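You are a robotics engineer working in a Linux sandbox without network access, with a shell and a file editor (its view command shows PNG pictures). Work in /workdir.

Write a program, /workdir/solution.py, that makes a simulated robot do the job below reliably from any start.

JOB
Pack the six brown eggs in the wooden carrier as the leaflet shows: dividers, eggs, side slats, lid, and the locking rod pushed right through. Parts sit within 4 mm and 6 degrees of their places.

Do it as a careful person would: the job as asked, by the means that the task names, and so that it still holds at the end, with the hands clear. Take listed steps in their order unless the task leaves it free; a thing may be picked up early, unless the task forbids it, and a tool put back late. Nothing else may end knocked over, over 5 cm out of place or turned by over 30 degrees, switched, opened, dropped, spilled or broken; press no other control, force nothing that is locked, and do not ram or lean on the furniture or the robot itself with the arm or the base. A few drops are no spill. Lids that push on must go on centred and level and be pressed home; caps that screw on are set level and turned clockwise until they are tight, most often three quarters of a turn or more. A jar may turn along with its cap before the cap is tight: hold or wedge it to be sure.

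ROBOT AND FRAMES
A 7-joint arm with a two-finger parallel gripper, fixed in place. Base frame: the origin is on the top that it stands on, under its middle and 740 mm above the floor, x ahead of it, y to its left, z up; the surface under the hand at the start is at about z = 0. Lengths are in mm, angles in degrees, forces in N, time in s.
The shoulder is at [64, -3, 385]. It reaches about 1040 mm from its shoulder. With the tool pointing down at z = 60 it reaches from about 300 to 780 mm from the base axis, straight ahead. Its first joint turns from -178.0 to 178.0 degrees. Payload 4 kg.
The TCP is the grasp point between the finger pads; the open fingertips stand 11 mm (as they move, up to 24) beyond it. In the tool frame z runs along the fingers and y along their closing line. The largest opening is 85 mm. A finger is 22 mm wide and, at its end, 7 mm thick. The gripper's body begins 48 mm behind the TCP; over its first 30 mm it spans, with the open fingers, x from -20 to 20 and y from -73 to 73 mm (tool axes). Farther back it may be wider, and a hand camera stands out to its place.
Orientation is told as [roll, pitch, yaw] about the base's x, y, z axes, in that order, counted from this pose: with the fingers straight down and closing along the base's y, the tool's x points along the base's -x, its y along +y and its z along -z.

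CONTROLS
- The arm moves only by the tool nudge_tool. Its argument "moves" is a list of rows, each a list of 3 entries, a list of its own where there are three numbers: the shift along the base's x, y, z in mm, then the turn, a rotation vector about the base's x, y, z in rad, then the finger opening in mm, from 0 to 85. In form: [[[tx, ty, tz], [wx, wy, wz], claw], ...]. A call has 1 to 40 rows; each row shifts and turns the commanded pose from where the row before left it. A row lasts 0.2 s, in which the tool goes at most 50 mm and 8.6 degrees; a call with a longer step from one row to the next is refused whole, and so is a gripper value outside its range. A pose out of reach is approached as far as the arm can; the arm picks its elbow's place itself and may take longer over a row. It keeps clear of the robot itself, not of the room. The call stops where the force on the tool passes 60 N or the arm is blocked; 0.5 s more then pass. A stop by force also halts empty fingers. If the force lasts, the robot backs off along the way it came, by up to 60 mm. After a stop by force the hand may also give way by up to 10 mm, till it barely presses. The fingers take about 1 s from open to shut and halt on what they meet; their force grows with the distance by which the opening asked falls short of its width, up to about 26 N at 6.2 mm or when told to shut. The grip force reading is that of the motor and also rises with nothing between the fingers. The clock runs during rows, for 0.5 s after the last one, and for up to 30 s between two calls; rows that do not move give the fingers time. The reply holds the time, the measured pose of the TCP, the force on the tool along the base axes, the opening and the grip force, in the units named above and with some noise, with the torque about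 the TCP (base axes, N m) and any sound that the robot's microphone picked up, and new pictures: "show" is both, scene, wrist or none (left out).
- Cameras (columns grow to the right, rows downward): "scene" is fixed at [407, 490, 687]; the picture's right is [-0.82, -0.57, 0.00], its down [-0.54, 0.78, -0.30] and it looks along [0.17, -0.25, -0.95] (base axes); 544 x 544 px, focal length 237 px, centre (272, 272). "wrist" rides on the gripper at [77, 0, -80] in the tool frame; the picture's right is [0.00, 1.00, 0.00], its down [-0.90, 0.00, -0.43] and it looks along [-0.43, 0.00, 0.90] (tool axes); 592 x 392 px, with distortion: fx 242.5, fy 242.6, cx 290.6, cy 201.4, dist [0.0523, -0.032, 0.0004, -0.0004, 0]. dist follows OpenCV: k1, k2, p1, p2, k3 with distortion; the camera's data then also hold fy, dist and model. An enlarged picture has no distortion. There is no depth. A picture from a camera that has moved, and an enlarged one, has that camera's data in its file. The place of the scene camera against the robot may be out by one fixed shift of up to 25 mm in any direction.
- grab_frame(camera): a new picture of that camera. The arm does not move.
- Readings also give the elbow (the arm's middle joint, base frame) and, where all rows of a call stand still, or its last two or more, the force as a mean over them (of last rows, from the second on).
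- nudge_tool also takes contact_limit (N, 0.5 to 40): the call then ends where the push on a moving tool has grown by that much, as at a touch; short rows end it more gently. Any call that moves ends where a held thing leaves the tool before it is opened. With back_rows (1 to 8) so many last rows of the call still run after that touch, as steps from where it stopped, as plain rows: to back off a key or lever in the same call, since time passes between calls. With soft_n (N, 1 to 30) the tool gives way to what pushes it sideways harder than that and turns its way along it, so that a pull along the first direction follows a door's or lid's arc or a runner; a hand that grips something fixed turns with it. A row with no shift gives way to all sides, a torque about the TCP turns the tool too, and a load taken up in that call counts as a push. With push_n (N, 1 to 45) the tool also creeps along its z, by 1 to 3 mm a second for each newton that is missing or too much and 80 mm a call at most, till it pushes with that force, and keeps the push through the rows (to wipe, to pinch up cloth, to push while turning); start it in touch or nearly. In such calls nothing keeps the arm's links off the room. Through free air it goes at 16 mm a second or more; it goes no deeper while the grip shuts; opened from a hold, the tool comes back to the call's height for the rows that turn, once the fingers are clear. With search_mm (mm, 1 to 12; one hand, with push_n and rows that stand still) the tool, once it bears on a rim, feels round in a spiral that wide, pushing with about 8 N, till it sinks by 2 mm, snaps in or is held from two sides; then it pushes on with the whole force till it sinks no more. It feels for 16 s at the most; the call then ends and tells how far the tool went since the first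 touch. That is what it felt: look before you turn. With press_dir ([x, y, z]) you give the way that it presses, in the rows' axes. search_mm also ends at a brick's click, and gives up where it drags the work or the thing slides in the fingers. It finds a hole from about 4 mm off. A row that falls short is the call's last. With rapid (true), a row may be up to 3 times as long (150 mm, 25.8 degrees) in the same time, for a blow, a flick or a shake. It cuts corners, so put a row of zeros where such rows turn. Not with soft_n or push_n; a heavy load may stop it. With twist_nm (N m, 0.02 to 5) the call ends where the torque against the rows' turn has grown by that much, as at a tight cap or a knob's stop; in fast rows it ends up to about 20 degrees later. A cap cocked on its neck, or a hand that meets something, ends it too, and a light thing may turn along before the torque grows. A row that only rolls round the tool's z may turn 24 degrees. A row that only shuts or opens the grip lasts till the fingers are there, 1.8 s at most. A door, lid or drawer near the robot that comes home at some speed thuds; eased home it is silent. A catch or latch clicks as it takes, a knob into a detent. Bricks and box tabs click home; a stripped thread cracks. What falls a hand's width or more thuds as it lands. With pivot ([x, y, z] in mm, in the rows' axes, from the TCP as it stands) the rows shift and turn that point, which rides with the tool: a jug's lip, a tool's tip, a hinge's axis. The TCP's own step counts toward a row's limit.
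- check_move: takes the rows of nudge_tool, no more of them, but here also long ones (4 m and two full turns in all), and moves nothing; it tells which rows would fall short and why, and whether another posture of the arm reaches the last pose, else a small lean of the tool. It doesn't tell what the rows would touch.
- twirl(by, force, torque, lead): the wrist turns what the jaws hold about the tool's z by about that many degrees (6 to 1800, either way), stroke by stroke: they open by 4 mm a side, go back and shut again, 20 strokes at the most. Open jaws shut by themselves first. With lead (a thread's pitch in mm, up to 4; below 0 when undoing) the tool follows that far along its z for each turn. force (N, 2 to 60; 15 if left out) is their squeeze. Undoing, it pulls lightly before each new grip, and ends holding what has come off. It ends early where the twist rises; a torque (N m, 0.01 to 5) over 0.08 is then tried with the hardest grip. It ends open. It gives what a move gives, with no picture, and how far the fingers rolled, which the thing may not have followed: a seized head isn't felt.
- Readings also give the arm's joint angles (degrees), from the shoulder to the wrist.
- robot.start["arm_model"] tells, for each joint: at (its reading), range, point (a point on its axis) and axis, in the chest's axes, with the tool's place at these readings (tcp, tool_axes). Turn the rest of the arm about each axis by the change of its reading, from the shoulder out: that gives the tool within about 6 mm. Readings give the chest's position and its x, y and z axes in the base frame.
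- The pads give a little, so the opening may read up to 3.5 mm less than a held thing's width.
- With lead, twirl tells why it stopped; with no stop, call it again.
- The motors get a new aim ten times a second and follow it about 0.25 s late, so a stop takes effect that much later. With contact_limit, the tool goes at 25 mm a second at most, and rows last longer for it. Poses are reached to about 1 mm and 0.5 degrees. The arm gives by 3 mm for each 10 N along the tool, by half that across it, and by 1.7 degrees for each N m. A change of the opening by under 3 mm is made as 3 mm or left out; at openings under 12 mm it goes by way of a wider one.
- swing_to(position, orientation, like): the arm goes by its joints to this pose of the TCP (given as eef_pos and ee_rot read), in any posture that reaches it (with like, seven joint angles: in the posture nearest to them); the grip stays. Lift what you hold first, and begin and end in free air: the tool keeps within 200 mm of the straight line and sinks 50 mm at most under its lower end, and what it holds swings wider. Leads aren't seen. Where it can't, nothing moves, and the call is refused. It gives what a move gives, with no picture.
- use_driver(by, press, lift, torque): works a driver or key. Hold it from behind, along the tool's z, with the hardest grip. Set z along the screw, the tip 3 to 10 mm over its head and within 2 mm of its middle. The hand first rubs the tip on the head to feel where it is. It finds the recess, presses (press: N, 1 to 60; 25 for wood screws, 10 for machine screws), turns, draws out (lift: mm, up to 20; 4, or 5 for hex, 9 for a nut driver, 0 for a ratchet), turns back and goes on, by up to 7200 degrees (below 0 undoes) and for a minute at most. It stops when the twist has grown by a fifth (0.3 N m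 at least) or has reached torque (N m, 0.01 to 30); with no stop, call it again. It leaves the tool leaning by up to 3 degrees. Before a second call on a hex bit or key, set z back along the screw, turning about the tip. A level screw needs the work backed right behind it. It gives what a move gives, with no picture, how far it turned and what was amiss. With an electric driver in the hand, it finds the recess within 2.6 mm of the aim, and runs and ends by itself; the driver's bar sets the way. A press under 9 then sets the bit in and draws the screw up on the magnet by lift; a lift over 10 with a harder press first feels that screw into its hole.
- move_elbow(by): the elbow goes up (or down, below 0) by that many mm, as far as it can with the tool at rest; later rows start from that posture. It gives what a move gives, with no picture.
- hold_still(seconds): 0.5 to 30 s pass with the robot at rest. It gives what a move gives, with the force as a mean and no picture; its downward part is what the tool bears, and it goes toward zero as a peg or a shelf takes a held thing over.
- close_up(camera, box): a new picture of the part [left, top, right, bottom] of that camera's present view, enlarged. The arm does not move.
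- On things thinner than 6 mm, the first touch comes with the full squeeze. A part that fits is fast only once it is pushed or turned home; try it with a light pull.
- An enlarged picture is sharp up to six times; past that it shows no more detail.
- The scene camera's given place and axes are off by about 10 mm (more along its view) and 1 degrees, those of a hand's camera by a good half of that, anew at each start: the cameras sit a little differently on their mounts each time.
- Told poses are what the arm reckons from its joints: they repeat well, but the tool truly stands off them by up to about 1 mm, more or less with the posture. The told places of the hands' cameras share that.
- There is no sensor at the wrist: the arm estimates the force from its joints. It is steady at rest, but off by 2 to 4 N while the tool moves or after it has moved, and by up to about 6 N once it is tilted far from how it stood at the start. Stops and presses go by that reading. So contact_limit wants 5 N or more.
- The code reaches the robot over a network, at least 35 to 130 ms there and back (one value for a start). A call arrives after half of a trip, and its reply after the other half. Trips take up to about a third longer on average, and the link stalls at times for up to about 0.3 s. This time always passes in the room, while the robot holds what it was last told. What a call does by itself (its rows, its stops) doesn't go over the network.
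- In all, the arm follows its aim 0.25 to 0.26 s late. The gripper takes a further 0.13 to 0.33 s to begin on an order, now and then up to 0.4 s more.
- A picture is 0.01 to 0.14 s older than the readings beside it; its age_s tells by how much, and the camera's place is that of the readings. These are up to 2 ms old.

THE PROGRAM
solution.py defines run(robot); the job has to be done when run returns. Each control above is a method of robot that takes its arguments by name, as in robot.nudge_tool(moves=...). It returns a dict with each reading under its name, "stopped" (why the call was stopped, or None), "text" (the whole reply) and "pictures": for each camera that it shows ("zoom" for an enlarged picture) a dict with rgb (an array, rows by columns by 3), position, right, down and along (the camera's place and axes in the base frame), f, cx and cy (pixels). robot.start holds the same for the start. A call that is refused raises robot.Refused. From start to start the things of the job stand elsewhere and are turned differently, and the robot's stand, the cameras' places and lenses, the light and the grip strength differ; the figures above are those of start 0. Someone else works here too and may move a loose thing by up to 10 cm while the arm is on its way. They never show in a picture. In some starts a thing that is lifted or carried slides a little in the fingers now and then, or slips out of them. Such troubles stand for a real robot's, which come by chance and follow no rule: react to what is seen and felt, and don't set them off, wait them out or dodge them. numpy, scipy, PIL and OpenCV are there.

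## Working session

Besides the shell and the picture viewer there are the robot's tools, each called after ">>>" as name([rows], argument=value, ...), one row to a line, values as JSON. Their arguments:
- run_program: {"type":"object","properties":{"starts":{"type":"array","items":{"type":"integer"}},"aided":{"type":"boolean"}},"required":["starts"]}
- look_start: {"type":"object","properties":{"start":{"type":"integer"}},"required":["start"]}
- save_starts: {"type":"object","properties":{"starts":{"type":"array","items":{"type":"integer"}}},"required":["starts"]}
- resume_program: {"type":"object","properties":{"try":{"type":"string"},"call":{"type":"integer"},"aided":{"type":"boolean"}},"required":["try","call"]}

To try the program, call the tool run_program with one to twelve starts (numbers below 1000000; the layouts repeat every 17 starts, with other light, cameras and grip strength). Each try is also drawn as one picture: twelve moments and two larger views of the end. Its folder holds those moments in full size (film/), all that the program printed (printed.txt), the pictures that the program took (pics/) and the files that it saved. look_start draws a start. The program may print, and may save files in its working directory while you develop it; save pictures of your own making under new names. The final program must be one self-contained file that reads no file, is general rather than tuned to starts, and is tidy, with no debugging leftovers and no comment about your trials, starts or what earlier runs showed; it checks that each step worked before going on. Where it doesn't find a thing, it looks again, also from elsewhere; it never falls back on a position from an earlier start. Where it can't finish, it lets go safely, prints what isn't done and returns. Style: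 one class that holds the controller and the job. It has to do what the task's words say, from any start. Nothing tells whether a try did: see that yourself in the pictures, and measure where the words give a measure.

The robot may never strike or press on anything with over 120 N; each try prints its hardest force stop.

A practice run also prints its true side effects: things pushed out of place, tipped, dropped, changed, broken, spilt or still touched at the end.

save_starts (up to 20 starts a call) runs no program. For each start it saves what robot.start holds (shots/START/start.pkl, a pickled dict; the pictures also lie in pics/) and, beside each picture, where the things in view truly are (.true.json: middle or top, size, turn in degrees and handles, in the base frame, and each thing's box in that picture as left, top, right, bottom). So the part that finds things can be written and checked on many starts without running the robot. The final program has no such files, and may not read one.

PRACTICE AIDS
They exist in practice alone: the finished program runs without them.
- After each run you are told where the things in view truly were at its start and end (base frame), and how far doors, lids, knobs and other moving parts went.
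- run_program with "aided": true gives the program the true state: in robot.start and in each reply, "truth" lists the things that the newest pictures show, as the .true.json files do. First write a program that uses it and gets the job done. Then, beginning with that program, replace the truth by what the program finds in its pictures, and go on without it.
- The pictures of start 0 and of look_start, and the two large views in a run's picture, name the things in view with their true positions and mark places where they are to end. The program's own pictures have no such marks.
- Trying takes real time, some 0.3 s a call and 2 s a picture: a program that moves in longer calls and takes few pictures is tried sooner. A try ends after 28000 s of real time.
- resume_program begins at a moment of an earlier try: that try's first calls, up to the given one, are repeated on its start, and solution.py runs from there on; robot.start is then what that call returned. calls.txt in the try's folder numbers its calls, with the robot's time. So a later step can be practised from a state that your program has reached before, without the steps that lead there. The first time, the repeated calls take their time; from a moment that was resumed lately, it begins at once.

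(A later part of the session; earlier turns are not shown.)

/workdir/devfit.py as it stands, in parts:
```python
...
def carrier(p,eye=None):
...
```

```bash
cd /workdir
mkdir -p src && cat > mk.sh <<'E'
#!/bin/bash
cat src/[0-9]*.py "$@" > solution.py && python3 -m py_compile solution.py
E
chmod +x mk.sh
cat > src/1_head.py <<'E'
"""Packs six eggs in the wooden carrier: dividers, eggs, side slats, lid and locking rod.

Poses are 4 x 4 matrices in the base frame, in mm. Each part is known by its shape, and is
located by fitting the edges of that shape to pictures of the hand camera.
"""
from types import SimpleNamespace

import cv2
import numpy as np
from scipy.optimize import least_squares
from scipy.spatial.transform import Rotation

# Shapes as boxes (x0, x1, y0, y1, z0, z1), each mirrored in x and y; x runs along the part.
BOXES = {
    "carrier": [(-85, 85, -56.5, 56.5, 0, 12.1), (-85, 85, 56.5, 63.8, 0, 41),
                (85, 95, -70, 70, 0, 41), (85, 95, -56.95, 56.95, 41, 72.3),
                (90.8, 95, 56.95, 62.95, 41, 72.3), (85, 95, 62.95, 70, 41, 72.3),
                (85, 95, -20, 20, 72.3, 120), (85, 95, -11.7, 11.7, 120, 128),
                (80, 85, 2.5, 6.5, 12.1, 39)],
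    "long": [(-84.5, 84.5, -2, 2, 2, 14), (-82.5, 82.5, -2, 2, 0, 2),
             (31.5, 84.5, -2, 2, 14, 26), (33, 82.5, -2, 2, 26, 28),
             (-26.5, 26.5, -2, 2, 14, 26), (-25, 25, -2, 2, 26, 28)],
    "short": [(-55, 55, -2, 2, 14, 26), (-53, 53, -2, 2, 26, 28),
              (2.5, 55, -2, 2, 2, 14), (4, 53, -2, 2, 0, 2)],
    "slat": [(-90, 90, -2.4, 2.4, 0, 31)],
    "lid": [(-84.2, 84.2, -21.2, 21.2, 0, 6), (-100, 100, 21.2, 70, 0, 6),
            (-8, 8, -34.7, 34.7, 6, 30)],
    "rack": [(-50, 50, -100, 100, 0, 10), (34, 50, 3, 37, 10, 18),
             (34, 50, 43, 77, 10, 18), (34, 50, 83, 100, 10, 18)],
    "board": [(-110, 110, -70, 70, 0, 14)],
    "egg": [(-21, 21, -11, 11, -17, 13), (-11, 11, -21, 21, -17, 13),
            (-16, 16, -16, 16, -23, 20), (-9, 9, -9, 9, -28, 28)],
    "rod": [(-91, 115, -6, 6, -6, 6), (-115, -91, -12, 12, -12, 12)],
}
CELLS = [(x, y) for x in (-57.85, 0.0, 57.85) for y in (-28.85, 28.85)]
FLOOR_Z, CELL_WALL_Z, END_WALL_Z, POST_Z, BORE_Z = 12.1, 41.0, 72.3, 128.0, 110.55
CUP_RADIUS, BORE_RADIUS = 12.45, 6.7
NOTCH_X, GROOVE_Y = 29.0, 59.95
EGG_RADIUS, EGG_HALF, EGG_TAPER, EGG_WAIST, EGG_SEAT_Z = 21.2, 28.0, 0.11, -3.0, 35.7

HAND_DOWN = np.diag([1.0, -1.0, -1.0])
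READING_ZERO = np.diag([-1.0, 1.0, -1.0])
TRAVEL_Z = 195.0
OPEN = 85.0


class EggPacker:
    """The robot's controller and the packing job. A step that fails raises RuntimeError."""

    def __init__(self, robot):
        self.robot = robot
        self.read(robot.start)
        self.command = self.tool.copy()
        self.claw = OPEN
        self.views = robot.start["pictures"]
        self.mount = self.inv(self.tool) @ self.told_camera(self.views["wrist"])
        self.camera_fix = {"wrist": np.eye(4), "scene": np.eye(4)}
        self.shapes = {kind: self.make_shape(kind) for kind in BOXES}
        self.things = []
        self.carrier = None
        self.held = None
        self.measure_arm(robot.start)

    # ---------------------------------------------------------------- geometry

    @staticmethod
    def pose(position=(0, 0, 0), yaw=0.0, pitch=0.0, roll=0.0):
        out = np.eye(4)
        out[:3, :3] = Rotation.from_euler("ZYX", [yaw, pitch, roll], degrees=True).as_matrix()
        out[:3, 3] = position
        return out

    @staticmethod
    def twist(six):
        """The pose of a shift (mm) and a rotation vector (degrees)."""
        out = np.eye(4)
        out[:3, :3] = Rotation.from_rotvec(six[3:], degrees=True).as_matrix()
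        out[:3, 3] = six[:3]
        return out

    @staticmethod
    def turn_of(pose):
        return Rotation.from_matrix(pose[:3, :3]).as_rotvec(degrees=True)

    @staticmethod
    def yaw_of(pose):
        return float(np.degrees(np.arctan2(pose[1, 0], pose[0, 0])))

    @staticmethod
    def inv(pose):
        return np.linalg.inv(pose)

    @staticmethod
    def apply(pose, points):
        return np.asarray(points, float) @ pose[:3, :3].T + pose[:3, 3]

    @staticmethod
    def wrap(angle, period=360.0):
        return (angle + period / 2) % period - period / 2

    def raised(self, pose, by):
        return self.pose((0, 0, by)) @ pose

    def hand(self, position, heading, tilt=0.0, roll=0.0):
        """A tool pose: the camera's side faces heading, and the fingers swing that way by tilt."""
        out = self.pose(position, heading, -tilt, roll)
        out[:3, :3] = out[:3, :3] @ HAND_DOWN
        return out

    # ------------------------------------------------------------------ shapes

    @staticmethod
    def mirrored(rows, in_x=True):
        boxes = {(*sorted((sx * x0, sx * x1)), *sorted((sy * y0, sy * y1)), z0, z1)
                 for x0, x1, y0, y1, z0, z1 in rows
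                 for sx in ((1, -1) if in_x else (1,)) for sy in (1, -1)}
        return np.array(sorted(boxes), float).reshape(-1, 3, 2)

    @staticmethod
    def box_distance(boxes, points):
        """How far each point is from the nearest box; below 0 inside one."""
        gap = np.maximum(boxes[None, :, :, 0] - points[:, None], points[:, None] - boxes[None, :, :, 1])
        return (np.linalg.norm(np.maximum(gap, 0), axis=2) + np.minimum(gap.max(2), 0)).min(1)

    @staticmethod
    def behind(boxes, points, eye, margin):
        """Which points the boxes, grown by margin, hide from the eye."""
        ray = (eye - points + 1e-7)[:, None]
        first = (boxes[None, :, :, 0] - margin - points[:, None]) / ray
        second = (boxes[None, :, :, 1] + margin - points[:, None]) / ray
        enter, leave = np.minimum(first, second).max(2), np.maximum(first, second).min(2)
        return ((leave > np.maximum(enter, 0)) & (enter < 1)).any(1)

    @staticmethod
    def circle(centre, radius, axis, count=20):
        angle = (np.arange(count)[:, None] + 0.5) * 2 * np.pi / count
        u, v = np.eye(3)[(axis + 1) % 3], np.eye(3)[(axis + 2) % 3]
        return np.hstack([centre + radius * (np.cos(angle) * u + np.sin(angle) * v),
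                          np.cos(angle) * v - np.sin(angle) * u])

    def box_edges(self, boxes, spacing):
        """Rows of point and direction along the outer edges of a union of boxes."""
        rows = []
        for box in boxes:
            for axis in range(3):
                count = max(3, int((box[axis, 1] - box[axis, 0]) / spacing))
                for corner in ((0, 0), (0, 1), (1, 0), (1, 1)):
                    for along in (np.arange(count) + 0.7) / (count + 0.4):
                        share = np.roll([along, *corner], axis)
                        rows.append([*(box[:, 0] + share * (box[:, 1] - box[:, 0])), *np.eye(3)[axis]])
        rows = np.array(rows)
        u, v = np.roll(rows[:, 3:], 1, 1), np.roll(rows[:, 3:], 2, 1)
        filled = sum(self.box_distance(boxes, rows[:, :3] + 0.05 * (a * u + b * v)) < 0
                     for a in (1, -1) for b in (1, -1))
        return rows[filled == 1]

    def make_shape(self, kind):
        boxes = self.mirrored(BOXES[kind], in_x=kind != "rod")
        edges = [self.box_edges(boxes, 4.0)]
        if kind == "carrier":
            edges += [self.circle((x, y, FLOOR_Z), CUP_RADIUS, 2) for x, y in CELLS]
            edges += [self.circle((x, 0, BORE_Z), BORE_RADIUS, 0) for x in (-95, -85, 85, 95)]
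        low, high = boxes[:, :, 0].min(0), boxes[:, :, 1].max(0)
        corners = np.array(np.meshgrid(*zip(low, high))).reshape(3, -1).T
        return SimpleNamespace(boxes=boxes, edges=np.vstack(edges), high=high, corners=corners)

    @staticmethod
    def limb(height, radius, slope, eye):
        """The outline of a body turned about z, as seen from the eye."""
        cosine = (radius + slope * (eye[2] - height)) / max(np.hypot(*eye[:2]), 1e-6)
        rows = []
        for side in (1, -1):
            angle = np.arctan2(eye[1], eye[0]) + side * np.arccos(np.clip(cosine, -1, 1))
            points = np.column_stack([radius * np.cos(angle), radius * np.sin(angle), height])
            along = np.cross(np.column_stack([np.cos(angle), np.sin(angle), -slope]), eye - points)
            rows.append(np.hstack([points, along / np.linalg.norm(along, axis=1)[:, None]])[abs(cosine) < 1])
        return np.vstack(rows)

    def rod_outline(self, eye):
        x = np.arange(-109.5, 115, 3.0)
        radius = np.where(x < -91, 12.0, np.interp(x, [109, 115], [6, 4]))
        sides = self.limb(x, radius, np.where(x > 109, -1 / 3, 0), np.roll(eye, -1))
        rows = [sides[:, [2, 0, 1, 5, 3, 4]]]
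        for place, size, facing in ((115, 4, 1), (-91, 12, 1), (-115, 9.3, -1)):
            rim = self.circle((place, 0, 0), size, 0, 28)
            near_side = rim[:, 1:3] @ eye[1:] > size ** 2
            rows.append(rim[near_side | (facing * (eye[0] - place) > 0)])
        return np.vstack(rows)

    @staticmethod
    def egg_outline(eye, count=72):
        def surface(unit):
            bulge = EGG_RADIUS * (1 - EGG_TAPER * unit[..., 2:])
            return np.concatenate([bulge * unit[..., :2], EGG_HALF * unit[..., 2:]], axis=-1)

        ahead = eye / np.linalg.norm(eye)
        u, v = np.linalg.svd(ahead[None])[2][1:]
        around = np.linspace(0, 2 * np.pi, count, endpoint=False)[:, None, None]
        rise = np.linspace(-0.7, 0.9, 65)[None, :, None]
        outward = np.cos(around) * u + np.sin(around) * v
        stretch = np.array([EGG_RADIUS, EGG_RADIUS, EGG_HALF])
        unit = (np.cos(rise) * outward + np.sin(rise) * ahead) / stretch
        points = surface(unit / np.linalg.norm(unit, axis=2, keepdims=True))
        spread = (points * outward).sum(2) / ((eye - points) @ ahead)
        rim = points[np.arange(count), spread.argmax(1)]
        along = np.roll(rim, 1, 0) - np.roll(rim, -1, 0)
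        return np.hstack([rim, along / np.linalg.norm(along, axis=1)[:, None]])

    def outline(self, kind, eye):
        """The edges of a shape that an eye, given in the shape's own frame, can see."""
        if kind == "egg":
            return self.egg_outline(eye)
        if kind == "rod":
            return self.rod_outline(eye)
        shape = self.shapes[kind]
        return shape.edges[~self.behind(shape.boxes, shape.edges[:, :3], eye, -0.02)]

    @staticmethod
    def tip_length(opening):
        """How far the fingertips stand beyond the TCP."""
        return 11 + 0.93 * (np.sqrt(57.15 ** 2 - (opening / 2 - 4.9) ** 2) - 43.0)

    def hand_boxes(self, opening):
        half, tip = opening / 2, self.tip_length(opening)
        return self.mirrored([
            (-11, 11, half, half + 7.5, tip - 18, tip), (-11, 11, half, half + 14, tip - 34, tip - 18),
            (-14, 14, half, half + 34, tip - 46, tip - 34), (-20, 20, half, half + 40, -48, tip - 46),
            (-20, 20, -45, 45, -78, -48), (-14, 14, 45, min(65 + half / 3, 74), -78, -48),
            (-38, 38, -38, 38, -300, -78), (-58, -38, -15, 15, -122, -72),
            (65, 100, -13, 13, -109, -74), (38, 85, -46, 46, -170, -138)], in_x=False)

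    def clearance(self, tool, opening, without=None):
        """The least distance between the hand at that pose and the table or a known thing."""
        points = self.apply(tool, self.box_edges(self.hand_boxes(opening), 6.0)[:, :3])
        gaps = [self.box_distance(self.shapes[thing.kind].boxes, self.apply(self.inv(thing.pose), points)).min()
                for thing in self.things if thing is not without]
        return min([points[:, 2].min(), *gaps])

E
cat > src/2_motion.py <<'E'
    # ------------------------------------------------------------------ motion

    def measure_arm(self, start):
        model = start["arm_model"]
        joints = np.array(model["point"]) + start["chest position"]
        self.shoulder = np.array([*joints[0, :2], joints[1, 2]])
        self.hand_length = np.linalg.norm(np.array(model["tcp"]) - model["point"][5])
        upper, fore = np.linalg.norm(joints[3] - joints[1]), np.linalg.norm(joints[5] - joints[3])
        folded = np.sqrt(upper ** 2 + fore ** 2 + 2 * upper * fore * np.cos(np.radians(model["range"][3][1])))
        self.wrist_range = (folded + 10, upper + fore - 14)

    def read(self, reply):
        self.tool = self.pose(reply["eef_pos"], *reply["ee_rot"][::-1])
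        self.tool[:3, :3] = self.tool[:3, :3] @ READING_ZERO
        self.force = np.array(reply["ft_force"], float)
        self.torque = np.array(reply["torque"], float)
        self.width = float(reply["width"])
        self.joints = np.array(reply["joint angles"], float)
        self.stopped = reply["stopped"]

    def wrist_of(self, tool):
        return tool[:3, 3] - self.hand_length * tool[:3, 2] - self.shoulder

    def arm_coordinates(self, tool):
        """The wrist's bearing and radius, the TCP's height, and the hand's heading, tilt and roll."""
        wrist = self.wrist_of(tool)
        bearing = np.degrees(np.arctan2(wrist[1], wrist[0]))
        heading, pitch, roll = Rotation.from_matrix(tool[:3, :3] @ HAND_DOWN).as_euler("ZYX", degrees=True)
        return np.array([bearing, np.hypot(*wrist[:2]), tool[2, 3],
                         bearing + self.wrap(heading - bearing), -pitch, roll])

    def from_arm_coordinates(self, coordinates):
        bearing, radius, height, *angles = coordinates
        tool = self.hand((0, 0, height), *angles)
        outward = np.array([np.cos(np.radians(bearing)), np.sin(np.radians(bearing))])
        tool[:2, 3] = self.shoulder[:2] + radius * outward + self.hand_length * tool[:2, 2]
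        return tool

    def reachable(self, tool):
        bearing, _, _, heading, _, _ = self.arm_coordinates(tool)
        wrist = self.wrist_of(tool)
        span = np.linalg.norm(wrist)
        bent_back = span > 600 and tool[:3, 2] @ wrist / span < -0.45
        return self.wrist_range[0] < span < self.wrist_range[1] and abs(heading - bearing) < 150 and not bent_back

    def send(self, poses, **options):
        """Commands the poses, a row each. Tells whether the arm went all the way."""
        for first in range(0, len(poses), 40):
            rows = []
            for pose in poses[first:first + 40]:
                turn = np.radians(self.turn_of(pose @ self.inv(self.command)))
                rows.append([(pose[:3, 3] - self.command[:3, 3]).round(4).tolist(),
                             turn.round(7).tolist(), float(self.claw)])
                self.command = pose
            self.read(self.robot.nudge_tool(moves=rows, **options))
            if self.stopped or np.linalg.norm(self.tool[:3, 3] - self.command[:3, 3]) > 6:
                self.command = self.tool.copy()
                return False
        return True

    def line(self, start, end, step):
        shift, turn = end[:3, 3] - start[:3, 3], self.turn_of(self.inv(start) @ end)
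        count = int(max(np.linalg.norm(shift) / step, np.linalg.norm(turn) / 6)) + 1
        return [self.pose(shift * share) @ start @ self.twist([0, 0, 0, *(turn * share)])
                for share in np.arange(1, count + 1) / count]

    def arc(self, start, end):
        """A way round the robot's base that starts and ends gently."""
        first, last = self.arm_coordinates(start), self.arm_coordinates(end)
        length = np.linalg.norm(end[:3, 3] - start[:3, 3])
        count = int(max(length / 26, np.abs(last - first)[3:].sum() / 5, abs(last[0] - first[0]) / 2.5)) + 1
        shares = (1 - np.cos(np.pi * np.arange(1, count + 1) / count)) / 2
        return [self.from_arm_coordinates(first + share * (last - first)) for share in shares]

    def move(self, target, step=20.0, **options):
        return self.send(self.line(self.command, target, step) + [target], **options)

    def swing(self, target):
        """Goes to a pose in free air by the joints, ending with the elbow up and the wrist untwisted."""
        bearing, _, _, heading, _, _ = self.arm_coordinates(target)
        angles = Rotation.from_matrix(target[:3, :3] @ READING_ZERO).as_euler("xyz", degrees=True)
        self.read(self.robot.swing_to(position=target[:3, 3].tolist(), orientation=angles.tolist(),
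                                      like=[float(bearing), 20, 0, 95, 0, 50, float(heading - bearing)]))
        self.command = self.tool.copy() if self.stopped else target

    def travel(self, target, height=TRAVEL_Z):
        """Goes up to at least that height, across, and down to the target."""
        start = self.raised(self.command, max(0.0, height - self.command[2, 3]))
        end = self.raised(target, max(0.0, height - target[2, 3]))
        way = self.line(self.command, start, 25) + self.arc(start, end) + self.line(end, target, 20)
        if not self.send(way + [target]):
            raise RuntimeError(f"the arm did not get to {target[:3, 3].round()} ({self.stopped})")

    def grip(self, opening):
        self.claw = opening
        self.send([self.command] * 3)

    def settle(self, target, points, tolerance, tries=14):
        """Approaches the target anew until points that ride with the tool are where they should be.

        The tolerance is in mm along the hand's heading, across it, and upward.
        """
        axes = self.pose(yaw=self.yaw_of(target))[:3, :3]
        wanted = self.apply(target, points)
        aim = target
        self.move(aim, 10)
        for attempt in range(tries):
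            error = (self.apply(self.tool, points) - wanted) @ axes / tolerance
            if np.abs(error).max() < 1 + 0.04 * attempt:
                break
            turn = self.turn_of(self.inv(self.tool) @ target)
            askew = np.abs(error - error.mean(0)).max() > 0.6
            shift = -axes @ (error.mean(0) * tolerance)
            aim = self.pose(0.35 * shift) @ aim @ self.twist([0, 0, 0, *(0.35 * turn * askew)])
            side = (-1) ** attempt * (1.2 + 0.13 * (attempt % 5))
            away = self.pose((side, side, 1.3)) @ aim @ self.twist([0, 0, 0, 0, 0, 0.7 * side * askew])
            self.send([away, aim, aim])
        return (self.apply(self.tool, points) - wanted) @ axes

E
cat > src/3_vision.py <<'E'
    # ---------------------------------------------------------------- pictures

    @staticmethod
    def told_camera(picture):
        out = np.eye(4)
        axes = np.column_stack([picture["right"], picture["down"], picture["along"]])
        out[:3, :3] = Rotation.from_matrix(axes).as_matrix()
        out[:3, 3] = picture["position"]
        return out

    def camera_of(self, shot):
        return shot.told @ self.camera_fix[shot.camera]

    def project(self, shot, points):
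        """Pixels and depths of points of the base frame."""
        local = self.apply(self.inv(self.camera_of(shot)), points)
        depth = np.maximum(local[..., 2:], 1.0)
        return shot.f * local[..., :2] / depth + shot.centre, depth[..., 0]

    def shoot(self, points=None, camera="wrist"):
        """A picture, enlarged as far as it still shows these points."""
        view = self.views[camera]
        size = np.array(view["rgb"].shape[1::-1], float)
        middle, half = size / 2, size / 2
        if points is not None:
            told = self.tool @ self.mount if camera == "wrist" else self.told_camera(view)
            local = self.apply(self.inv(told @ self.camera_fix[camera]), points)
            pixels = view["f"] * local[:, :2] / np.maximum(local[:, 2:], 10) + (view["cx"], view["cy"])
            low, high = np.clip(pixels.min(0) - 12, 0, size), np.clip(pixels.max(0) + 12, 0, size)
            half = size / 2 * np.clip(((high - low) / size).max(), 1 / 6, 1)
            middle = np.clip((low + high) / 2, half, size - half)
        box = [int(round(value)) for value in (*(middle - half), *(middle + half))]
        picture = self.robot.close_up(camera=camera, box=box)["pictures"]["zoom"]
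        if self.held:
            self.held.pose = self.tool @ self.held.in_hand
        return SimpleNamespace(camera=camera, rgb=np.asarray(picture["rgb"]), f=picture["f"], smooth={},
                               centre=np.array([picture["cx"], picture["cy"]]) - 0.5,
                               told=self.told_camera(picture), tool=self.tool, opening=self.width)

    def unhidden(self, shot, points, without=None):
        """Which points lie in the picture with neither the hand nor another known thing before them."""
        pixels, depth = self.project(shot, points)
        seen = (depth > 15) & (pixels > 3).all(1) & (pixels < np.array(shot.rgb.shape[1::-1]) - 4).all(1)
        solids = [(shot.tool, self.hand_boxes(shot.opening), 1.5)]
        solids += [(thing.pose, self.shapes[thing.kind].boxes, -0.3) for thing in self.things if thing is not without]
        eye = self.camera_of(shot)[:3, 3]
        for pose, boxes, margin in solids:
            back = self.inv(pose)
            seen[seen] = ~self.behind(boxes, self.apply(back, points[seen]), self.apply(back, eye), margin)
        return seen

    def visible_edges(self, thing, pose, shot):
        edges = self.outline(thing.kind, (self.inv(pose) @ self.camera_of(shot))[:3, 3])
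        return edges[self.unhidden(shot, self.apply(pose, edges[:, :3]), thing)]

    def scan_edges(self, edges, pose, shot, span):
        """Measures the contrast across each edge, for span mm to both sides of where it should be."""
        points = edges[:, :3]
        pixels, depth = self.project(shot, self.apply(pose, points))
        along = self.project(shot, self.apply(pose, points + 0.1 * edges[:, 3:]))[0] - pixels
        length = np.linalg.norm(along, axis=1) + 1e-9
        along /= length[:, None]
        normal = along[:, ::-1] * (1, -1)
        scale = shot.f / depth
        step = np.maximum(span * scale, 3.0) / 12
        blur = max(0.7, round(float(np.median(step)) * 1.4) / 2)
        if blur not in shot.smooth:
            shot.smooth[blur] = cv2.GaussianBlur(shot.rgb.astype(np.float32), (0, 0), blur)
        across = (step[:, None] * np.arange(-13, 14))[:, :, None] * normal[:, None]
        colours = 0
        for aside in (-1.3 * blur, 0, 1.3 * blur):
            grid = ((pixels + aside * along)[:, None] + across).astype(np.float32)
            colours += cv2.remap(shot.smooth[blur], grid, None, cv2.INTER_CUBIC, borderMode=cv2.BORDER_REPLICATE) / 3
        contrast = np.linalg.norm(colours[:, 2:] - colours[:, :-2], axis=2) * (np.hypot(blur, 1) / step)[:, None]
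        contrast *= (length > 0.03 * scale)[:, None] * 160 / (colours[:, 1:-1].max(2) + 40)
        slopes = [((self.project(shot, self.apply(pose @ self.twist(0.01 * unit), points))[0] - pixels)
                   * normal).sum(1) / 0.01 for unit in np.eye(6)]
        return SimpleNamespace(points=points, pixels=pixels, normal=normal, scale=scale, step=step,
                               contrast=contrast, slopes=np.column_stack(slopes))

    @staticmethod
    def nearest_edges(scan):
        """For each scan line the offset in pixels of its likeliest edge, and a weight for it."""
        contrast = scan.contrast
        inner = contrast[:, 1:-1]
        peaks = (inner >= contrast[:, 2:]) & (inner > contrast[:, :-2])
        score = peaks * inner * np.exp(-0.5 * (np.arange(-11, 12) / 7) ** 2)
        best, row = score.argmax(1) + 1, np.arange(len(contrast))
        before, peak, after = contrast[row, best - 1], contrast[row, best], contrast[row, best + 1]
        between = 0.5 * (before - after) / np.minimum(before - 2 * peak + after, -1e-6)
        return (best - 12 + np.clip(between, -0.5, 0.5)) * scan.step, np.clip(peak / 45, 0, 1) * peaks.any(1)

    @staticmethod
    def joined(scans):
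        return SimpleNamespace(**{key: np.concatenate([vars(scan)[key] for scan in scans]) for key in vars(scans[0])})

    @staticmethod
    def best_trial(scan, spread, span):
        """Of many small changes of pose, the one that lays the edges on the most contrast."""
        sway = np.abs(scan.slopes / scan.scale[:, None])
        limit = np.minimum(spread, 0.8 * span / (np.percentile(sway, 97, axis=0) + 1e-6))
        trials = np.random.default_rng(0).uniform(-1, 1, (2500, 6)) * limit
        trials[0] = 0
        rows = np.arange(0, len(scan.step), len(scan.step) // 700 + 1)
        columns = np.rint(trials @ (scan.slopes / scan.step[:, None])[rows].T).astype(int)
        worth = scan.contrast / (scan.contrast + 40)
        return trials[worth[rows, np.clip(columns + 12, 0, 24)].sum(1).argmax()]

    def fit(self, thing, shots, spread, span):
        """Fits a thing's edges to the pictures, starting from its present pose.

        spread tells how far it may be off along and about its own axes, and span how far (mm) an
        edge may be from its place. Gives the pose and the share of the edges that were found.
        """
        pose, spread = thing.pose, np.array(spread, float)
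        stages = [(span * 0.55 ** k, True) for k in range(8) if span * 0.55 ** k > 1.6]
        support = 0.0
        for stage, (reach, coarse) in enumerate(stages + [(1.6, False), (1.0, False), (0.7, False)]):
            if stage <= len(stages):
                edges = [(self.visible_edges(thing, pose, shot), shot) for shot in shots]
            scans = [self.scan_edges(rows, pose, shot, reach) for rows, shot in edges if len(rows) > 5]
            if not scans:
                return thing.pose, 0.0
            scan = self.joined(scans)
            if coarse:
                pose = pose @ self.twist(self.best_trial(scan, spread * 0.6 ** stage, reach))
                continue
            offset, weight = self.nearest_edges(scan)
            noise = np.hypot(0.35, 0.2 * reach * scan.scale)
            gone = self.inv(thing.pose) @ pose
            gone, change = np.array([*gone[:3, 3], *self.turn_of(gone)]), np.zeros(6)
            for slack in (3, 2, 1.5, 1, 1):
                miss = (offset - scan.slopes @ change) / noise
                trust = (0.15 * weight ** 2 / noise ** 2 / (1 + (miss / slack) ** 2))[:, None] * scan.slopes
                change = np.linalg.solve(trust.T @ scan.slopes + np.diag(spread ** -2),
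                                         trust.T @ offset - gone / spread ** 2)
            pose = pose @ self.twist(change)
            support = float(np.mean((np.abs(miss) < 2.2) & (weight > 0.25)))
        return pose, support

    def calibrate(self, shots):
        """Finds how the hand camera truly sits, from views of the carrier from several sides."""
        matches = []
        for shot in shots:
            rough = SimpleNamespace(kind="carrier", pose=self.carrier.pose)
            self.things, known = [rough], self.things
            rough.pose = self.fit(rough, [shot], (14, 14, 14, 0.5, 0.5, 3), 18)[0]
            pose, support = self.fit(rough, [shot], (4, 4, 4, 1.5, 1.5, 1.5), 4)
            scan = self.scan_edges(self.visible_edges(rough, pose, shot), pose, shot, 1.0)
            self.things = known
            if support > 0.45:
                matches.append((shot, scan, *self.nearest_edges(scan)))
        if len(matches) < 3:
            raise RuntimeError("the carrier was not seen well enough to calibrate the hand camera")

        def misses(values):
            self.camera_fix["wrist"] = self.twist(values[:6])
            out = [values / (8, 8, 8, 1, 1, 1, 20, 20, 0.3, 0.03, 0.03, 5)]
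            for shot, scan, offset, weight in matches:
                pixels = self.project(shot, self.apply(self.carrier.pose @ self.twist(values[6:]), scan.points))[0]
                out.append(weight * (((pixels - scan.pixels) * scan.normal).sum(1) - offset))
            return np.concatenate(out)

        values = least_squares(misses, least_squares(misses, np.zeros(12)).x, loss="soft_l1", f_scale=0.7).x
        self.camera_fix["wrist"] = self.twist(values[:6])
        self.carrier.pose = self.carrier.pose @ self.twist(values[6:])

    def viewpoint(self, point, heading, distance, tilt=25.0):
        """A pose within reach from which the hand camera looks at the point, as near as may be to that asked."""
        options = sorted(((turn, lean, roll) for turn in (0, -30, 30, -60, 60, 180) for lean in range(-40, 41, 8)
                          for roll in range(-32, 33, 8)), key=lambda o: abs(o[0]) / 2 + abs(o[1]) + 1.3 * abs(o[2]))
        for turn, lean, roll in options:
            tool = self.hand((0, 0, 0), heading + turn, tilt + lean, roll)
            tool[:3, 3] = point - self.apply(tool @ self.mount, (0, -0.08 * distance, distance))
            if self.reachable(tool) and self.reachable(self.raised(tool, max(0.0, TRAVEL_Z - tool[2, 3]))):
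                return tool
        raise RuntimeError(f"no view of {np.round(point)} is within reach")

    def corners_of(self, thing):
        return self.apply(thing.pose, self.shapes[thing.kind].corners)

    def look_at(self, thing, heading, distance, tilt=25.0):
        self.travel(self.viewpoint(self.corners_of(thing).mean(0), heading, distance, tilt))
        return self.shoot(self.corners_of(thing))

E
cat > t1.py <<'E'
import pickle,time,numpy as np,glob
from types import SimpleNamespace as NS
exec(''.join(open(f).read() for f in sorted(glob.glob('src/[123]*.py'))))
np.set_printoptions(suppress=True,precision=2,linewidth=200)
e=EggPacker(NS(start=pickle.load(open('shots/3/start.pkl','rb'))))
L=pickle.load(open('runs/003_start3/log.pkl','rb'));M=pickle.load(open('runs/004_start3/log.pkl','rb'))
print({k:v for k,v in M[0].items() if k in('f','cx','cy','dist','box')},e.wrist_range,e.mount)
def sh(P):
    T=np.eye(4);T[:3,:3]=P['R'];T[:3,3]=P['p']
    return NS(camera='wrist',rgb=P['rgb'],f=P['f'],smooth={},centre=np.array([P['cx'],P['cy']])-.5,told=e.told_camera(P),tool=T,opening=P['width'])
six=lambda T:np.array([*T[:3,3],*Rotation.from_matrix(T[:3,:3]).as_euler('ZYX',degrees=True)])
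e.carrier=NS(kind='carrier',pose=e.pose((512,80,0),50));e.things=[e.carrier]
t=time.time();e.calibrate([sh(L[i]) for i in(2,4,6,8,10)]);print(time.time()-t,e.camera_fix['wrist'][:3,3],e.turn_of(e.camera_fix['wrist']),six(e.carrier.pose))
for k,p,y,ii in [('slat',(335,-48,10),32,[15]),('slat',(357,-81,10),32,[15]),('long',(378,-115,10),32,[15]),('long',(378,-115,10),32,[17]),('short',(400,-149,10),32,[15]),('short',(421,-183,10),32,[15]),('rack',(378,-115,0),32,[15,17]),('lid',(656,356,0),44,[22]),('board',(762,206,0),48,[27]),('egg',(685,176,37),0,[27,26]),('egg',(685,176,37),0,[27]),('rod',(232,16,28),34,[19]),('long',(390,-135,10),32,[15]),('egg',(760,206,37),0,[27])]:
    th=NS(kind=k,pose=e.pose(np.array(p)+[3,-2,0],y+1.5));t=time.time()
    T,s=e.fit(th,[sh(L[i]) for i in ii],(6,6,1,.2,.2,3),8);print(k,six(T),round(s,2),round(time.time()-t,2))
E
python3 t1.py
```

```text
{'f': 221.1, 'cx': 282.2, 'cy': 206.0, 'box': [np.float64(0.0), np.float64(0.0), np.float64(592.0), np.float64(392.0)]} (np.float64(253.24143079959498), np.float64(721.1125729646724)) [[  0.    -0.9   -0.43  77.42]
 [  1.     0.     0.    -0.56]
 [  0.    -0.43   0.9  -79.77]
 [  0.     0.     0.     1.  ]]
numpy/_core/fromnumeric.py:3860: RuntimeWarning: Mean of empty slice.
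  return _methods._mean(a, axis=axis, dtype=dtype,
numpy/_core/_methods.py:144: RuntimeWarning: invalid value encountered in scalar divide
  ret = ret.dtype.type(ret / rcount)
Traceback (most recent call last):
  File "/workdir/t1.py", line 13, in <module>
    t=time.time();e.calibrate([sh(L[i]) for i in(2,4,6,8,10)]);print(time.time()-t,e.camera_fix['wrist'][:3,3],e.turn_of(e.camera_fix['wrist']),six(e.carrier.pose))
                  ~~~~~~~~~~~^^^^^^^^^^^^^^^^^^^^^^^^^^^^^^^^^
  File "<string>", line 506, in calibrate
  File "<string>", line 423, in scan_edges
ValueError: cannot convert float NaN to integer
```

```bash
cd /workdir && python3 - <<'E'
s=open('src/3_vision.py').read()
s=s.replace("""        solids = [(shot.tool, self.hand_boxes(shot.opening), 1.5)]
""","""        hand = self.hand_boxes(shot.opening)
        solids = [(shot.tool, hand[hand[:, 0, 1] < 60] if shot.camera == "wrist" else hand, 1.5)]
""")
s=s.replace("""            scan = self.scan_edges(self.visible_edges(rough, pose, shot), pose, shot, 1.0)
            self.things = known
            if support > 0.45:
                matches.append((shot, scan, *self.nearest_edges(scan)))
""","""            if support > 0.45:
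                scan = self.scan_edges(self.visible_edges(rough, pose, shot), pose, shot, 1.0)
                matches.append((shot, scan, *self.nearest_edges(scan)))
            self.things = known
""")
open('src/3_vision.py','w').write(s)
E
python3 t1.py | tail -n +5
```

```text
1.0694057941436768 [ 4.89 -3.91  8.92] [-0.08  0.62 -0.32] [506.99  85.15  -0.36  52.19  -0.04   0.02]
slat [335.53 -48.58  10.44  32.67   0.01  -0.14] 0.72 0.03
slat [357.2  -82.56  10.47  32.77   0.01  -0.1 ] 0.7 0.03
long [ 378.94 -116.45   10.27   32.55   -0.01    0.  ] 0.5 0.04
long [ 378.44 -116.57   10.39   32.93   -0.02   -0.07] 0.76 0.03
short [ 400.12 -149.58   10.34   32.73    0.     -0.  ] 0.6 0.02
short [ 421.6  -182.99    9.93   32.77    0.     -0.05] 0.68 0.02
rack [ 380.06 -115.18    0.04   32.73    0.01   -0.14] 0.48 0.09
lid [656.75 355.2    2.01  44.12   0.08  -0.01] 0.92 0.03
board [762.87 205.06   1.56  47.69   0.02   0.02] 1.0 0.03
egg [684.91 175.4   35.87   1.38   0.01   0.01] 0.85 0.03
egg [685.01 175.27  36.25   1.35   0.01  -0.  ] 0.78 0.02
rod [232.11  15.43  28.42  34.61   0.04  -0.  ] 0.81 0.03
long [ 403.56 -143.68    9.99   37.14    0.     -0.02] 0.23 0.03
egg [763.98 200.17  36.96   1.5    0.    -0.  ] 0.19 0.02
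```

```bash
cd /workdir && cat > src/5_job.py <<'E'
    # --------------------------------------------------------------- the job

    def refine(self, thing, shots, spread=(4, 4, 1, 0.2, 0.2, 2), span=6.0, least=0.4):
        pose, support = self.fit(thing, shots, spread, span)
        if support >= least:
            thing.pose = pose
        return support >= least

    def study_carrier(self):
        self.carrier = self.find("carrier")
        yaw = self.yaw_of(self.carrier.pose)
        sides = [(0, 300, 25), (45, 290, 0), (-45, 330, 5), (-90, 290, 25), (-135, 290, -5)]
        self.calibrate([self.look_at(self.carrier, yaw + turn, distance, tilt) for turn, distance, tilt in sides])

    def take(self, thing, tool, opening, thickness):
        self.claw = opening
        self.travel(self.raised(tool, 35), self.command[2, 3])
        self.settle(self.raised(tool, 22), [(0, 0, 20)], (1, 0.5, 1))
        self.move(tool, 8, contact_limit=10)
        self.grip(max(0, thickness - 8))
        if not thickness - 4.5 < self.width < thickness + 2:
            raise RuntimeError(f"missed the {thing.kind}: width {self.width}")
        thing.in_hand = self.inv(self.tool) @ thing.pose
        self.held = thing

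    def let_go(self, opening):
        self.held.pose = self.tool @ self.held.in_hand
        self.held = None
        self.grip(opening)

    def see_held(self, spread, span, zoom):
        thing = self.held
        shots = [self.shoot(self.corners_of(self.carrier)), self.shoot(self.apply(thing.pose, zoom))]
        self.refine(self.carrier, shots, (span, span, 1, 0.2, 0.2, span / 3), span)
        self.refine(thing, shots, spread, span)
        thing.in_hand = self.inv(self.tool) @ thing.pose

    def place_plate(self, kind, seat, tilt, offset):
        plate = self.find(kind)
        half, _, height = self.shapes[kind].high
        self.refine(plate, [self.look_at(plate, self.yaw_of(plate.pose), 230, 10)])
        for turn, lean in sorted(((a, b) for a in (0, 180) for b in range(-24, 25, 4)), key=lambda o: abs(o[1]) + o[0] / 18):
            grasp = self.hand((offset, 0, height - 15), 0, tilt + lean) @ self.pose((0, 0, -self.tip_length(4)))
            if self.reachable(plate.pose @ self.pose(yaw=turn) @ grasp):
                plate.pose = plate.pose @ self.pose(yaw=turn)
                break
        self.claw = 24
        self.travel(self.raised(plate.pose @ grasp, 60), 120)
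        self.refine(plate, [self.shoot(self.corners_of(plate))], span=3)
        self.take(plate, plate.pose @ grasp, 24, 4)
        zoom = [(25, 0, height), (half + 8, 0, height), (half + 8, 0, -10)]
        self.move(self.raised(self.command, 40), 8)
        self.refine(plate, [self.shoot(self.apply(self.tool @ plate.in_hand, zoom))], (1, 1, 0.3, 0.1, 0.1, 0.5), 3)
        plate.in_hand = self.inv(self.tool) @ plate.pose
        mouth = 31.3 if kind == "slat" else 28

        def over(by):
            return self.raised(self.carrier.pose @ seat @ self.inv(plate.in_hand), by)

        self.travel(over(mouth + 55))
        self.see_held((1, 1, 0.3, 0.1, 0.1, 0.5), 4, zoom)
        self.move(over(mouth + 5))
        self.see_held((1, 1, 0.3, 0.1, 0.1, 0.5), 2, zoom)
        ends = self.apply(plate.in_hand, [(-half, 0, 0), (half, 0, 0)])
        self.settle(over(mouth + 2), ends, (0.3, 0.25, 1))
        aim = self.command
        for depth in (3, 5, 8, 15, mouth, mouth + 1.5):
            if not self.move(self.raised(aim, -depth), 4, contact_limit=7):
                break
        self.see_held((1, 1, 0.3, 0.1, 0.1, 0.5), 2, zoom)
        self.let_go(14)
        self.move(self.raised(self.command, 40), 10)
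        shots = [self.look_at(self.carrier, self.yaw_of(self.tool), 250)]
        self.refine(self.carrier, shots)
        self.refine(plate, shots, (2, 2, 3, 1, 1, 1), 3)
        self.report(plate, seat)

    def place_egg(self, egg, cell, depth):
        yaw = self.yaw_of(self.carrier.pose)
        bearing = np.degrees(np.arctan2(*(egg.pose[:3, 3] - self.shoulder)[1::-1]))

        def grasp(centre, heading, tilt):
            return self.hand(centre + (0, 0, EGG_WAIST), heading, tilt) @ self.pose((tilt / 6, 0, depth - self.tip_length(41)))

        tilt = next(t for t in range(0, 45, 2) if self.reachable(self.raised(grasp(egg.pose[:3, 3], bearing, t), 140)))
        self.claw = 58
        self.travel(self.raised(grasp(egg.pose[:3, 3], bearing, tilt), 70))
        self.refine(egg, [self.shoot(self.corners_of(egg))], (4, 4, 0.5, 0.2, 0.2, 0.01), 5)
        self.take(egg, grasp(egg.pose[:3, 3], bearing, tilt), 58, 43)
        self.move(self.raised(self.command, 20), 5)
        self.refine(egg, [self.shoot(self.apply(self.tool @ egg.in_hand, self.shapes["egg"].corners))], (2, 2, 2, 3, 3, 0.01), 3)
        egg.in_hand = self.inv(self.tool) @ egg.pose
        seat = self.pose((*cell, EGG_SEAT_Z))

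        def over(by):
            tool = self.hand((0, 0, 0), yaw, tilt)
            tool[:3, 3] = (self.carrier.pose @ seat)[:3, 3] - (tool @ egg.in_hand)[:3, 3]
            lowest = self.apply(tool, (-11, 0, self.tip_length(41)))[2]
            return self.raised(tool, by + self.carrier.pose[2, 3] + CELL_WALL_Z + 0.7 - lowest)

        self.travel(over(45))
        self.see_held((1, 1, 1, 2, 2, 0.01), 4, self.shapes["egg"].corners)
        self.settle(over(8), [egg.in_hand[:3, 3]], (0.6, 0.6, 1))
        self.move(over(0), 4, contact_limit=7)
        print("drop", (self.tool @ egg.in_hand)[2, 3] - EGG_SEAT_Z)
        self.let_go(48)
        self.move(self.raised(self.command, 40), 10)
        egg.pose = self.carrier.pose @ seat
        self.refine(egg, [self.shoot(self.corners_of(egg))], (2, 2, 2, 5, 5, 0.01), 3)
        self.report(egg, seat)

    def place_lid(self):
        lid = self.find("lid")
        self.refine(lid, [self.look_at(lid, self.yaw_of(lid.pose) - 90, 260)])
        grasp = self.hand((0, 0, 12 + self.tip_length(16)), -90)
        self.take(lid, lid.pose @ grasp, 40, 16)
        seat = self.pose((0, 0, END_WALL_Z))

        def over(by):
            return self.raised(self.carrier.pose @ seat @ self.inv(lid.in_hand), by)

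        self.move(self.raised(self.command, 20), 6)
        self.travel(over(64))
        self.see_held((2, 2, 1, 0.5, 0.5, 1), 4, self.shapes["lid"].corners)
        self.settle(over(58), self.apply(lid.in_hand, [(-85, 0, 0), (85, 0, 0)]), (0.6, 0.3, 1))
        aim = self.command
        for depth in (6, 15, 56, 57.5):
            if not self.move(self.raised(aim, -depth), 4, contact_limit=7):
                break
        self.let_go(34)
        self.move(self.raised(self.command, 40), 10)
        shots = [self.look_at(self.carrier, self.yaw_of(self.tool), 280, 0)]
        self.refine(self.carrier, shots)
        self.refine(lid, shots, (2, 2, 3, 1, 1, 1), 3)
        self.report(lid, seat)

    def place_rod(self):
        rod = self.find("rod")
        self.refine(rod, [self.look_at(rod, self.yaw_of(rod.pose) - 60, 280, -5)], (5, 5, 1, 0.01, 0.2, 2))
        rod.pose = self.pose(rod.pose[:3, 3], self.yaw_of(rod.pose))

        def grasp(along, roll):
            return self.hand((along, 0, 0), 0, 0, roll) @ self.pose((0, 0, 9 - self.tip_length(12)))

        roll = next(r for r in sorted(range(-40, 41, 2), key=abs) if self.reachable(rod.pose @ grasp(-50, r)))
        self.claw = 28
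        self.travel(self.raised(rod.pose @ grasp(-50, roll), 50))
        self.refine(rod, [self.shoot(self.apply(rod.pose, [(-30, 0, 0), (115, 0, 0)]))], (1, 2, 1, 0.01, 0.2, 1), 3)
        self.take(rod, rod.pose @ grasp(-50, roll), 28, 12)
        self.move(self.raised(self.command, 30), 6)

        def at(tip, turn):
            return self.carrier.pose @ self.pose((tip - 115, 0, BORE_Z), roll=turn) @ self.inv(rod.in_hand)

        turn = next(r - roll for r in range(0, 50, 2) if self.reachable(at(-110, r - roll)))
        self.travel(at(-110, turn))
        self.see_held((2, 1, 1, 0.01, 0.5, 0.5), 4, [(-30, 0, 0), (150, 0, 0)])
        self.settle(at(-100, turn), self.apply(rod.in_hand, [(115, 0, 0), (-40, 0, 0)]), (2, 0.5, 0.5))
        for tip in (-90, -80, -40, 0, 50):
            if not self.move(at(tip, turn), 5, contact_limit=8):
                break
        self.see_held((2, 1, 1, 0.01, 0.5, 0.5), 4, [(-30, 0, 0), (150, 0, 0)])
        self.let_go(40)
        self.move(self.command @ self.pose((-53, 0, -30)))
        self.refine(rod, [self.shoot()], (2, 1, 1, 0.01, 2, 2), 4)
        rod.pose = self.pose(rod.pose[:3, 3], self.yaw_of(rod.pose), -np.degrees(np.arcsin(rod.pose[2, 0])))
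        self.report(rod, self.pose((-65, 0, BORE_Z)))
        self.take(rod, rod.pose @ grasp(-104, 0), 40, 24)
        self.see_held((2, 1, 1, 0.01, 0.5, 0.5), 3, [(-80, 0, 0), (50, 0, 0)])
        self.settle(at(75, 0), self.apply(rod.in_hand, [(115, 0, 0), (-60, 0, 0)]), (2, 0.7, 0.7))
        for tip in (84, 88, 92, 100, 110.5):
            if not self.move(at(tip, 0), 4, contact_limit=8):
                break
        self.let_go(40)
        self.move(self.raised(self.command, 40), 10)
        shots = [self.look_at(self.carrier, self.yaw_of(self.tool) - 90, 280, 15)]
        self.refine(self.carrier, shots)
        self.refine(rod, shots, (4, 2, 2, 0.01, 1, 1), 4)
        self.report(rod, self.pose((-4, 0, BORE_Z)))

    def run(self):
        self.move(self.raised(self.command, max(0, 370 - self.command[2, 3])))
        self.swing(self.hand((480, 50, 380), 0, 15))
        self.study_carrier()
        self.place_plate("long", self.pose((0, 0, FLOOR_Z)), 12, 3)
        for x in (-NOTCH_X, NOTCH_X):
            self.place_plate("short", self.pose((x, 0, FLOOR_Z), -90), 22, -15)
        eggs = [self.find("egg") for _ in CELLS]
        board = SimpleNamespace(kind="board", pose=self.pose(np.mean([e.pose[:3, 3] for e in eggs], 0), 45))
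        shots = [self.look_at(board, 20, 300, t) for t in (50, 25)]
        for egg in eggs:
            self.refine(egg, shots, (5, 5, 2, 0.2, 0.2, 0.01))
        eggs.sort(key=lambda e: np.hypot(*(e.pose[:2, 3] - self.shoulder[:2])))
        for egg, cell, depth in zip(eggs, CELLS, (2, 9, 4, 7, 4, 7)):
            self.place_egg(egg, cell, depth)
        for y in (GROOVE_Y, -GROOVE_Y):
            self.place_plate("slat", self.pose((0, y, CELL_WALL_Z)), 10, 0)
        self.place_lid()
        self.place_rod()


def run(robot):
    EggPacker(robot).run()
E
cat > tail.py <<'E'


import pickle as _pk, traceback as _tb
np.set_printoptions(suppress=True, precision=2, linewidth=200)
_N = {"carrier": "egg carrier", "long": "long divider", "short": "short divider", "slat": "side slat", "egg": "brown egg", "lid": "carrier lid", "rod": "locking rod"}
def _six(T): return np.array([*T[:3, 3], *Rotation.from_matrix(T[:3, :3]).as_euler("ZYX", degrees=True)])
class _Spy:
    def __init__(s, robot):
        s.r = robot; s.start = robot.start; s.Refused = robot.Refused; s.n = 0; s.truth = robot.start.get("truth") or []; s.seen = set(); s.note(s.truth, False)
    def note(s, truth, show=True):
        for t in truth or []:
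            key = (t["name"], tuple(t["centre"]), t["tilt"])
            if key not in s.seen and show: print("   TRUTH", t["name"], t["centre"], t["yaw"], t["tilt"])
            s.seen.add(key)
    def __getattr__(s, name):
        def call(**k):
            r = getattr(s.r, name)(**k); s.n += 1
            if "eef_pos" in r:
                extra = {a: b for a, b in r.items() if a not in ("stopped", "text", "time_s", "eef_pos", "ee_rot", "ft_force", "torque", "width", "grasp_force", "joint angles", "elbow", "chest position", "chest axes", "pictures", "truth")}
                print(f" #{s.n} {name[:5]} t{r['time_s']} p{r['eef_pos']} r{r['ee_rot']} F{r['ft_force']} M{r['torque']} w{r['width']} g{r['grasp_force']} q{[int(a) for a in r['joint angles']]}", r["stopped"] or "", extra or "")
            if r.get("truth") and r.get("pictures"): s.truth = r["truth"]; s.note(s.truth)
            return r
        return call
class Dev(EggPacker):
    shots = []
    def shoot(s, *a, **k):
        sh = super().shoot(*a, **k); sh.id = len(s.shots)
        s.shots.append(dict(vars(sh), smooth={}, rgb=None, fits=[], call=s.robot.n, fix=dict(s.camera_fix), things=[(t.kind, t.pose.copy()) for t in s.things])); return sh
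    def fit(s, thing, shots, spread, span):
        T, sup = super().fit(thing, shots, spread, span)
        if not getattr(s, "quiet", False):
            print(f"  fit {thing.kind} {[h.id for h in shots]} sup {sup:.2f} d{_six(s.inv(thing.pose) @ T)} -> {_six(T)}", ("hand " + str(_six(np.diag([1, -1, -1, 1]) @ s.inv(s.tool) @ T))) if thing is s.held else "")
            for h in shots: s.shots[h.id]["fits"].append((thing.kind, T, s.visible_edges(thing, T, h)))
        return T, sup
    def settle(s, *a, **k):
        n = s.robot.n; e = super().settle(*a, **k); print("  settle", s.robot.n - n, e.round(2).tolist()); return e
    def calibrate(s, shots):
        s.quiet = True; super().calibrate(shots); s.quiet = False; print("CAL", _six(s.camera_fix["wrist"]), _six(s.carrier.pose))
    def report(s, thing, seat): print("RESULT", thing.kind, _six(s.inv(s.carrier.pose @ seat) @ thing.pose))
    if not hasattr(EggPacker, "find"):
        def find(s, kind):
            print("FIND", kind)
            s.robot.grab_frame(camera="scene")
            for src in (s.robot.truth, s.robot.start["truth"]):
                for t in src:
                    if t["name"] != _N[kind]: continue
                    c = np.array(t["centre"])
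                    if s.carrier and np.hypot(*(c[:2] - s.carrier.pose[:2, 3])) < 85: continue
                    if any(o.kind == kind and np.hypot(*(o.first - c)[:2]) < 15 for o in s.things): continue
                    z = c[2] if kind in ("egg", "rod") else t["foot_top_z"][0]
                    th = SimpleNamespace(kind=kind, first=c, pose=s.pose((c[0], c[1], z), t["yaw"] + 90 * (kind == "rod"))); s.things.append(th); return th
def run(robot):
    d = Dev(_Spy(robot))
    try: d.run()
    except Exception: print("ERROR", _tb.format_exc())
    _pk.dump(d.shots, open("shots.pkl", "wb")); print(" \n" * 1500)
E
./mk.sh tail.py
```

```text
(no output)
```

>>> run_program(starts=[3], aided=true)

```text
start 3: the program ran to its end; ended at 515 s after 355 calls; force stops 0; side effects: none; picture: runs/006_start3/film.png
truly, at the start (base frame, mm): egg carrier middle [507.0, 86.0, 64.0], turned 52.0 degrees; long divider middle [378.0, -115.0, 24.0], turned 32.0 degrees; short divider middle [421.0, -183.0, 24.0], turned 32.0 degrees; side slat middle [357.0, -81.0, 26.0], turned 32.0 degrees; short divider middle [400.0, -149.0, 24.0], turned 32.0 degrees; side slat middle [335.0, -48.0, 26.0], turned 32.0 degrees; brown egg middle [685.0, 176.0, 37.0], turned 48.0 degrees; brown egg middle [735.0, 232.0, 37.0], turned 48.0 degrees; brown egg middle [786.0, 287.0, 37.0], turned 48.0 degrees; brown egg middle [740.0, 126.0, 37.0], turned 48.0 degrees; brown egg middle [791.0, 181.0, 37.0], turned 48.0 degrees; brown egg middle [841.0, 236.0, 37.0], turned 48.0 degrees; carrier lid middle [656.0, 356.0, 15.0], turned 44.0 degrees; locking rod middle [232.0, 16.0, 28.0], turned -56.0 degrees; slotted board middle [378.0, -115.0, 9.0], turned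 32.0 degrees; egg board middle [762.0, 206.0, 7.0], turned 48.0 degrees
truly, at the end (base frame, mm): egg carrier middle [591.0, 187.0, 64.0], turned 48.0 degrees; side slat middle [547.0, 227.0, 72.0], turned 48.0 degrees; side slat middle [634.0, 147.0, 72.0], turned 47.0 degrees; carrier lid middle [592.0, 187.0, 119.0], turned 48.0 degrees; locking rod middle [477.0, 17.0, 9.0], turned 163.0 degrees; slotted board middle [379.0, -117.0, 9.0], turned 32.0 degrees; rod rest middle [231.0, 16.0, 15.0], turned 34.0 degrees; carrier leaflet middle [316.0, 354.0, 133.0], turned 45.0 degrees
```

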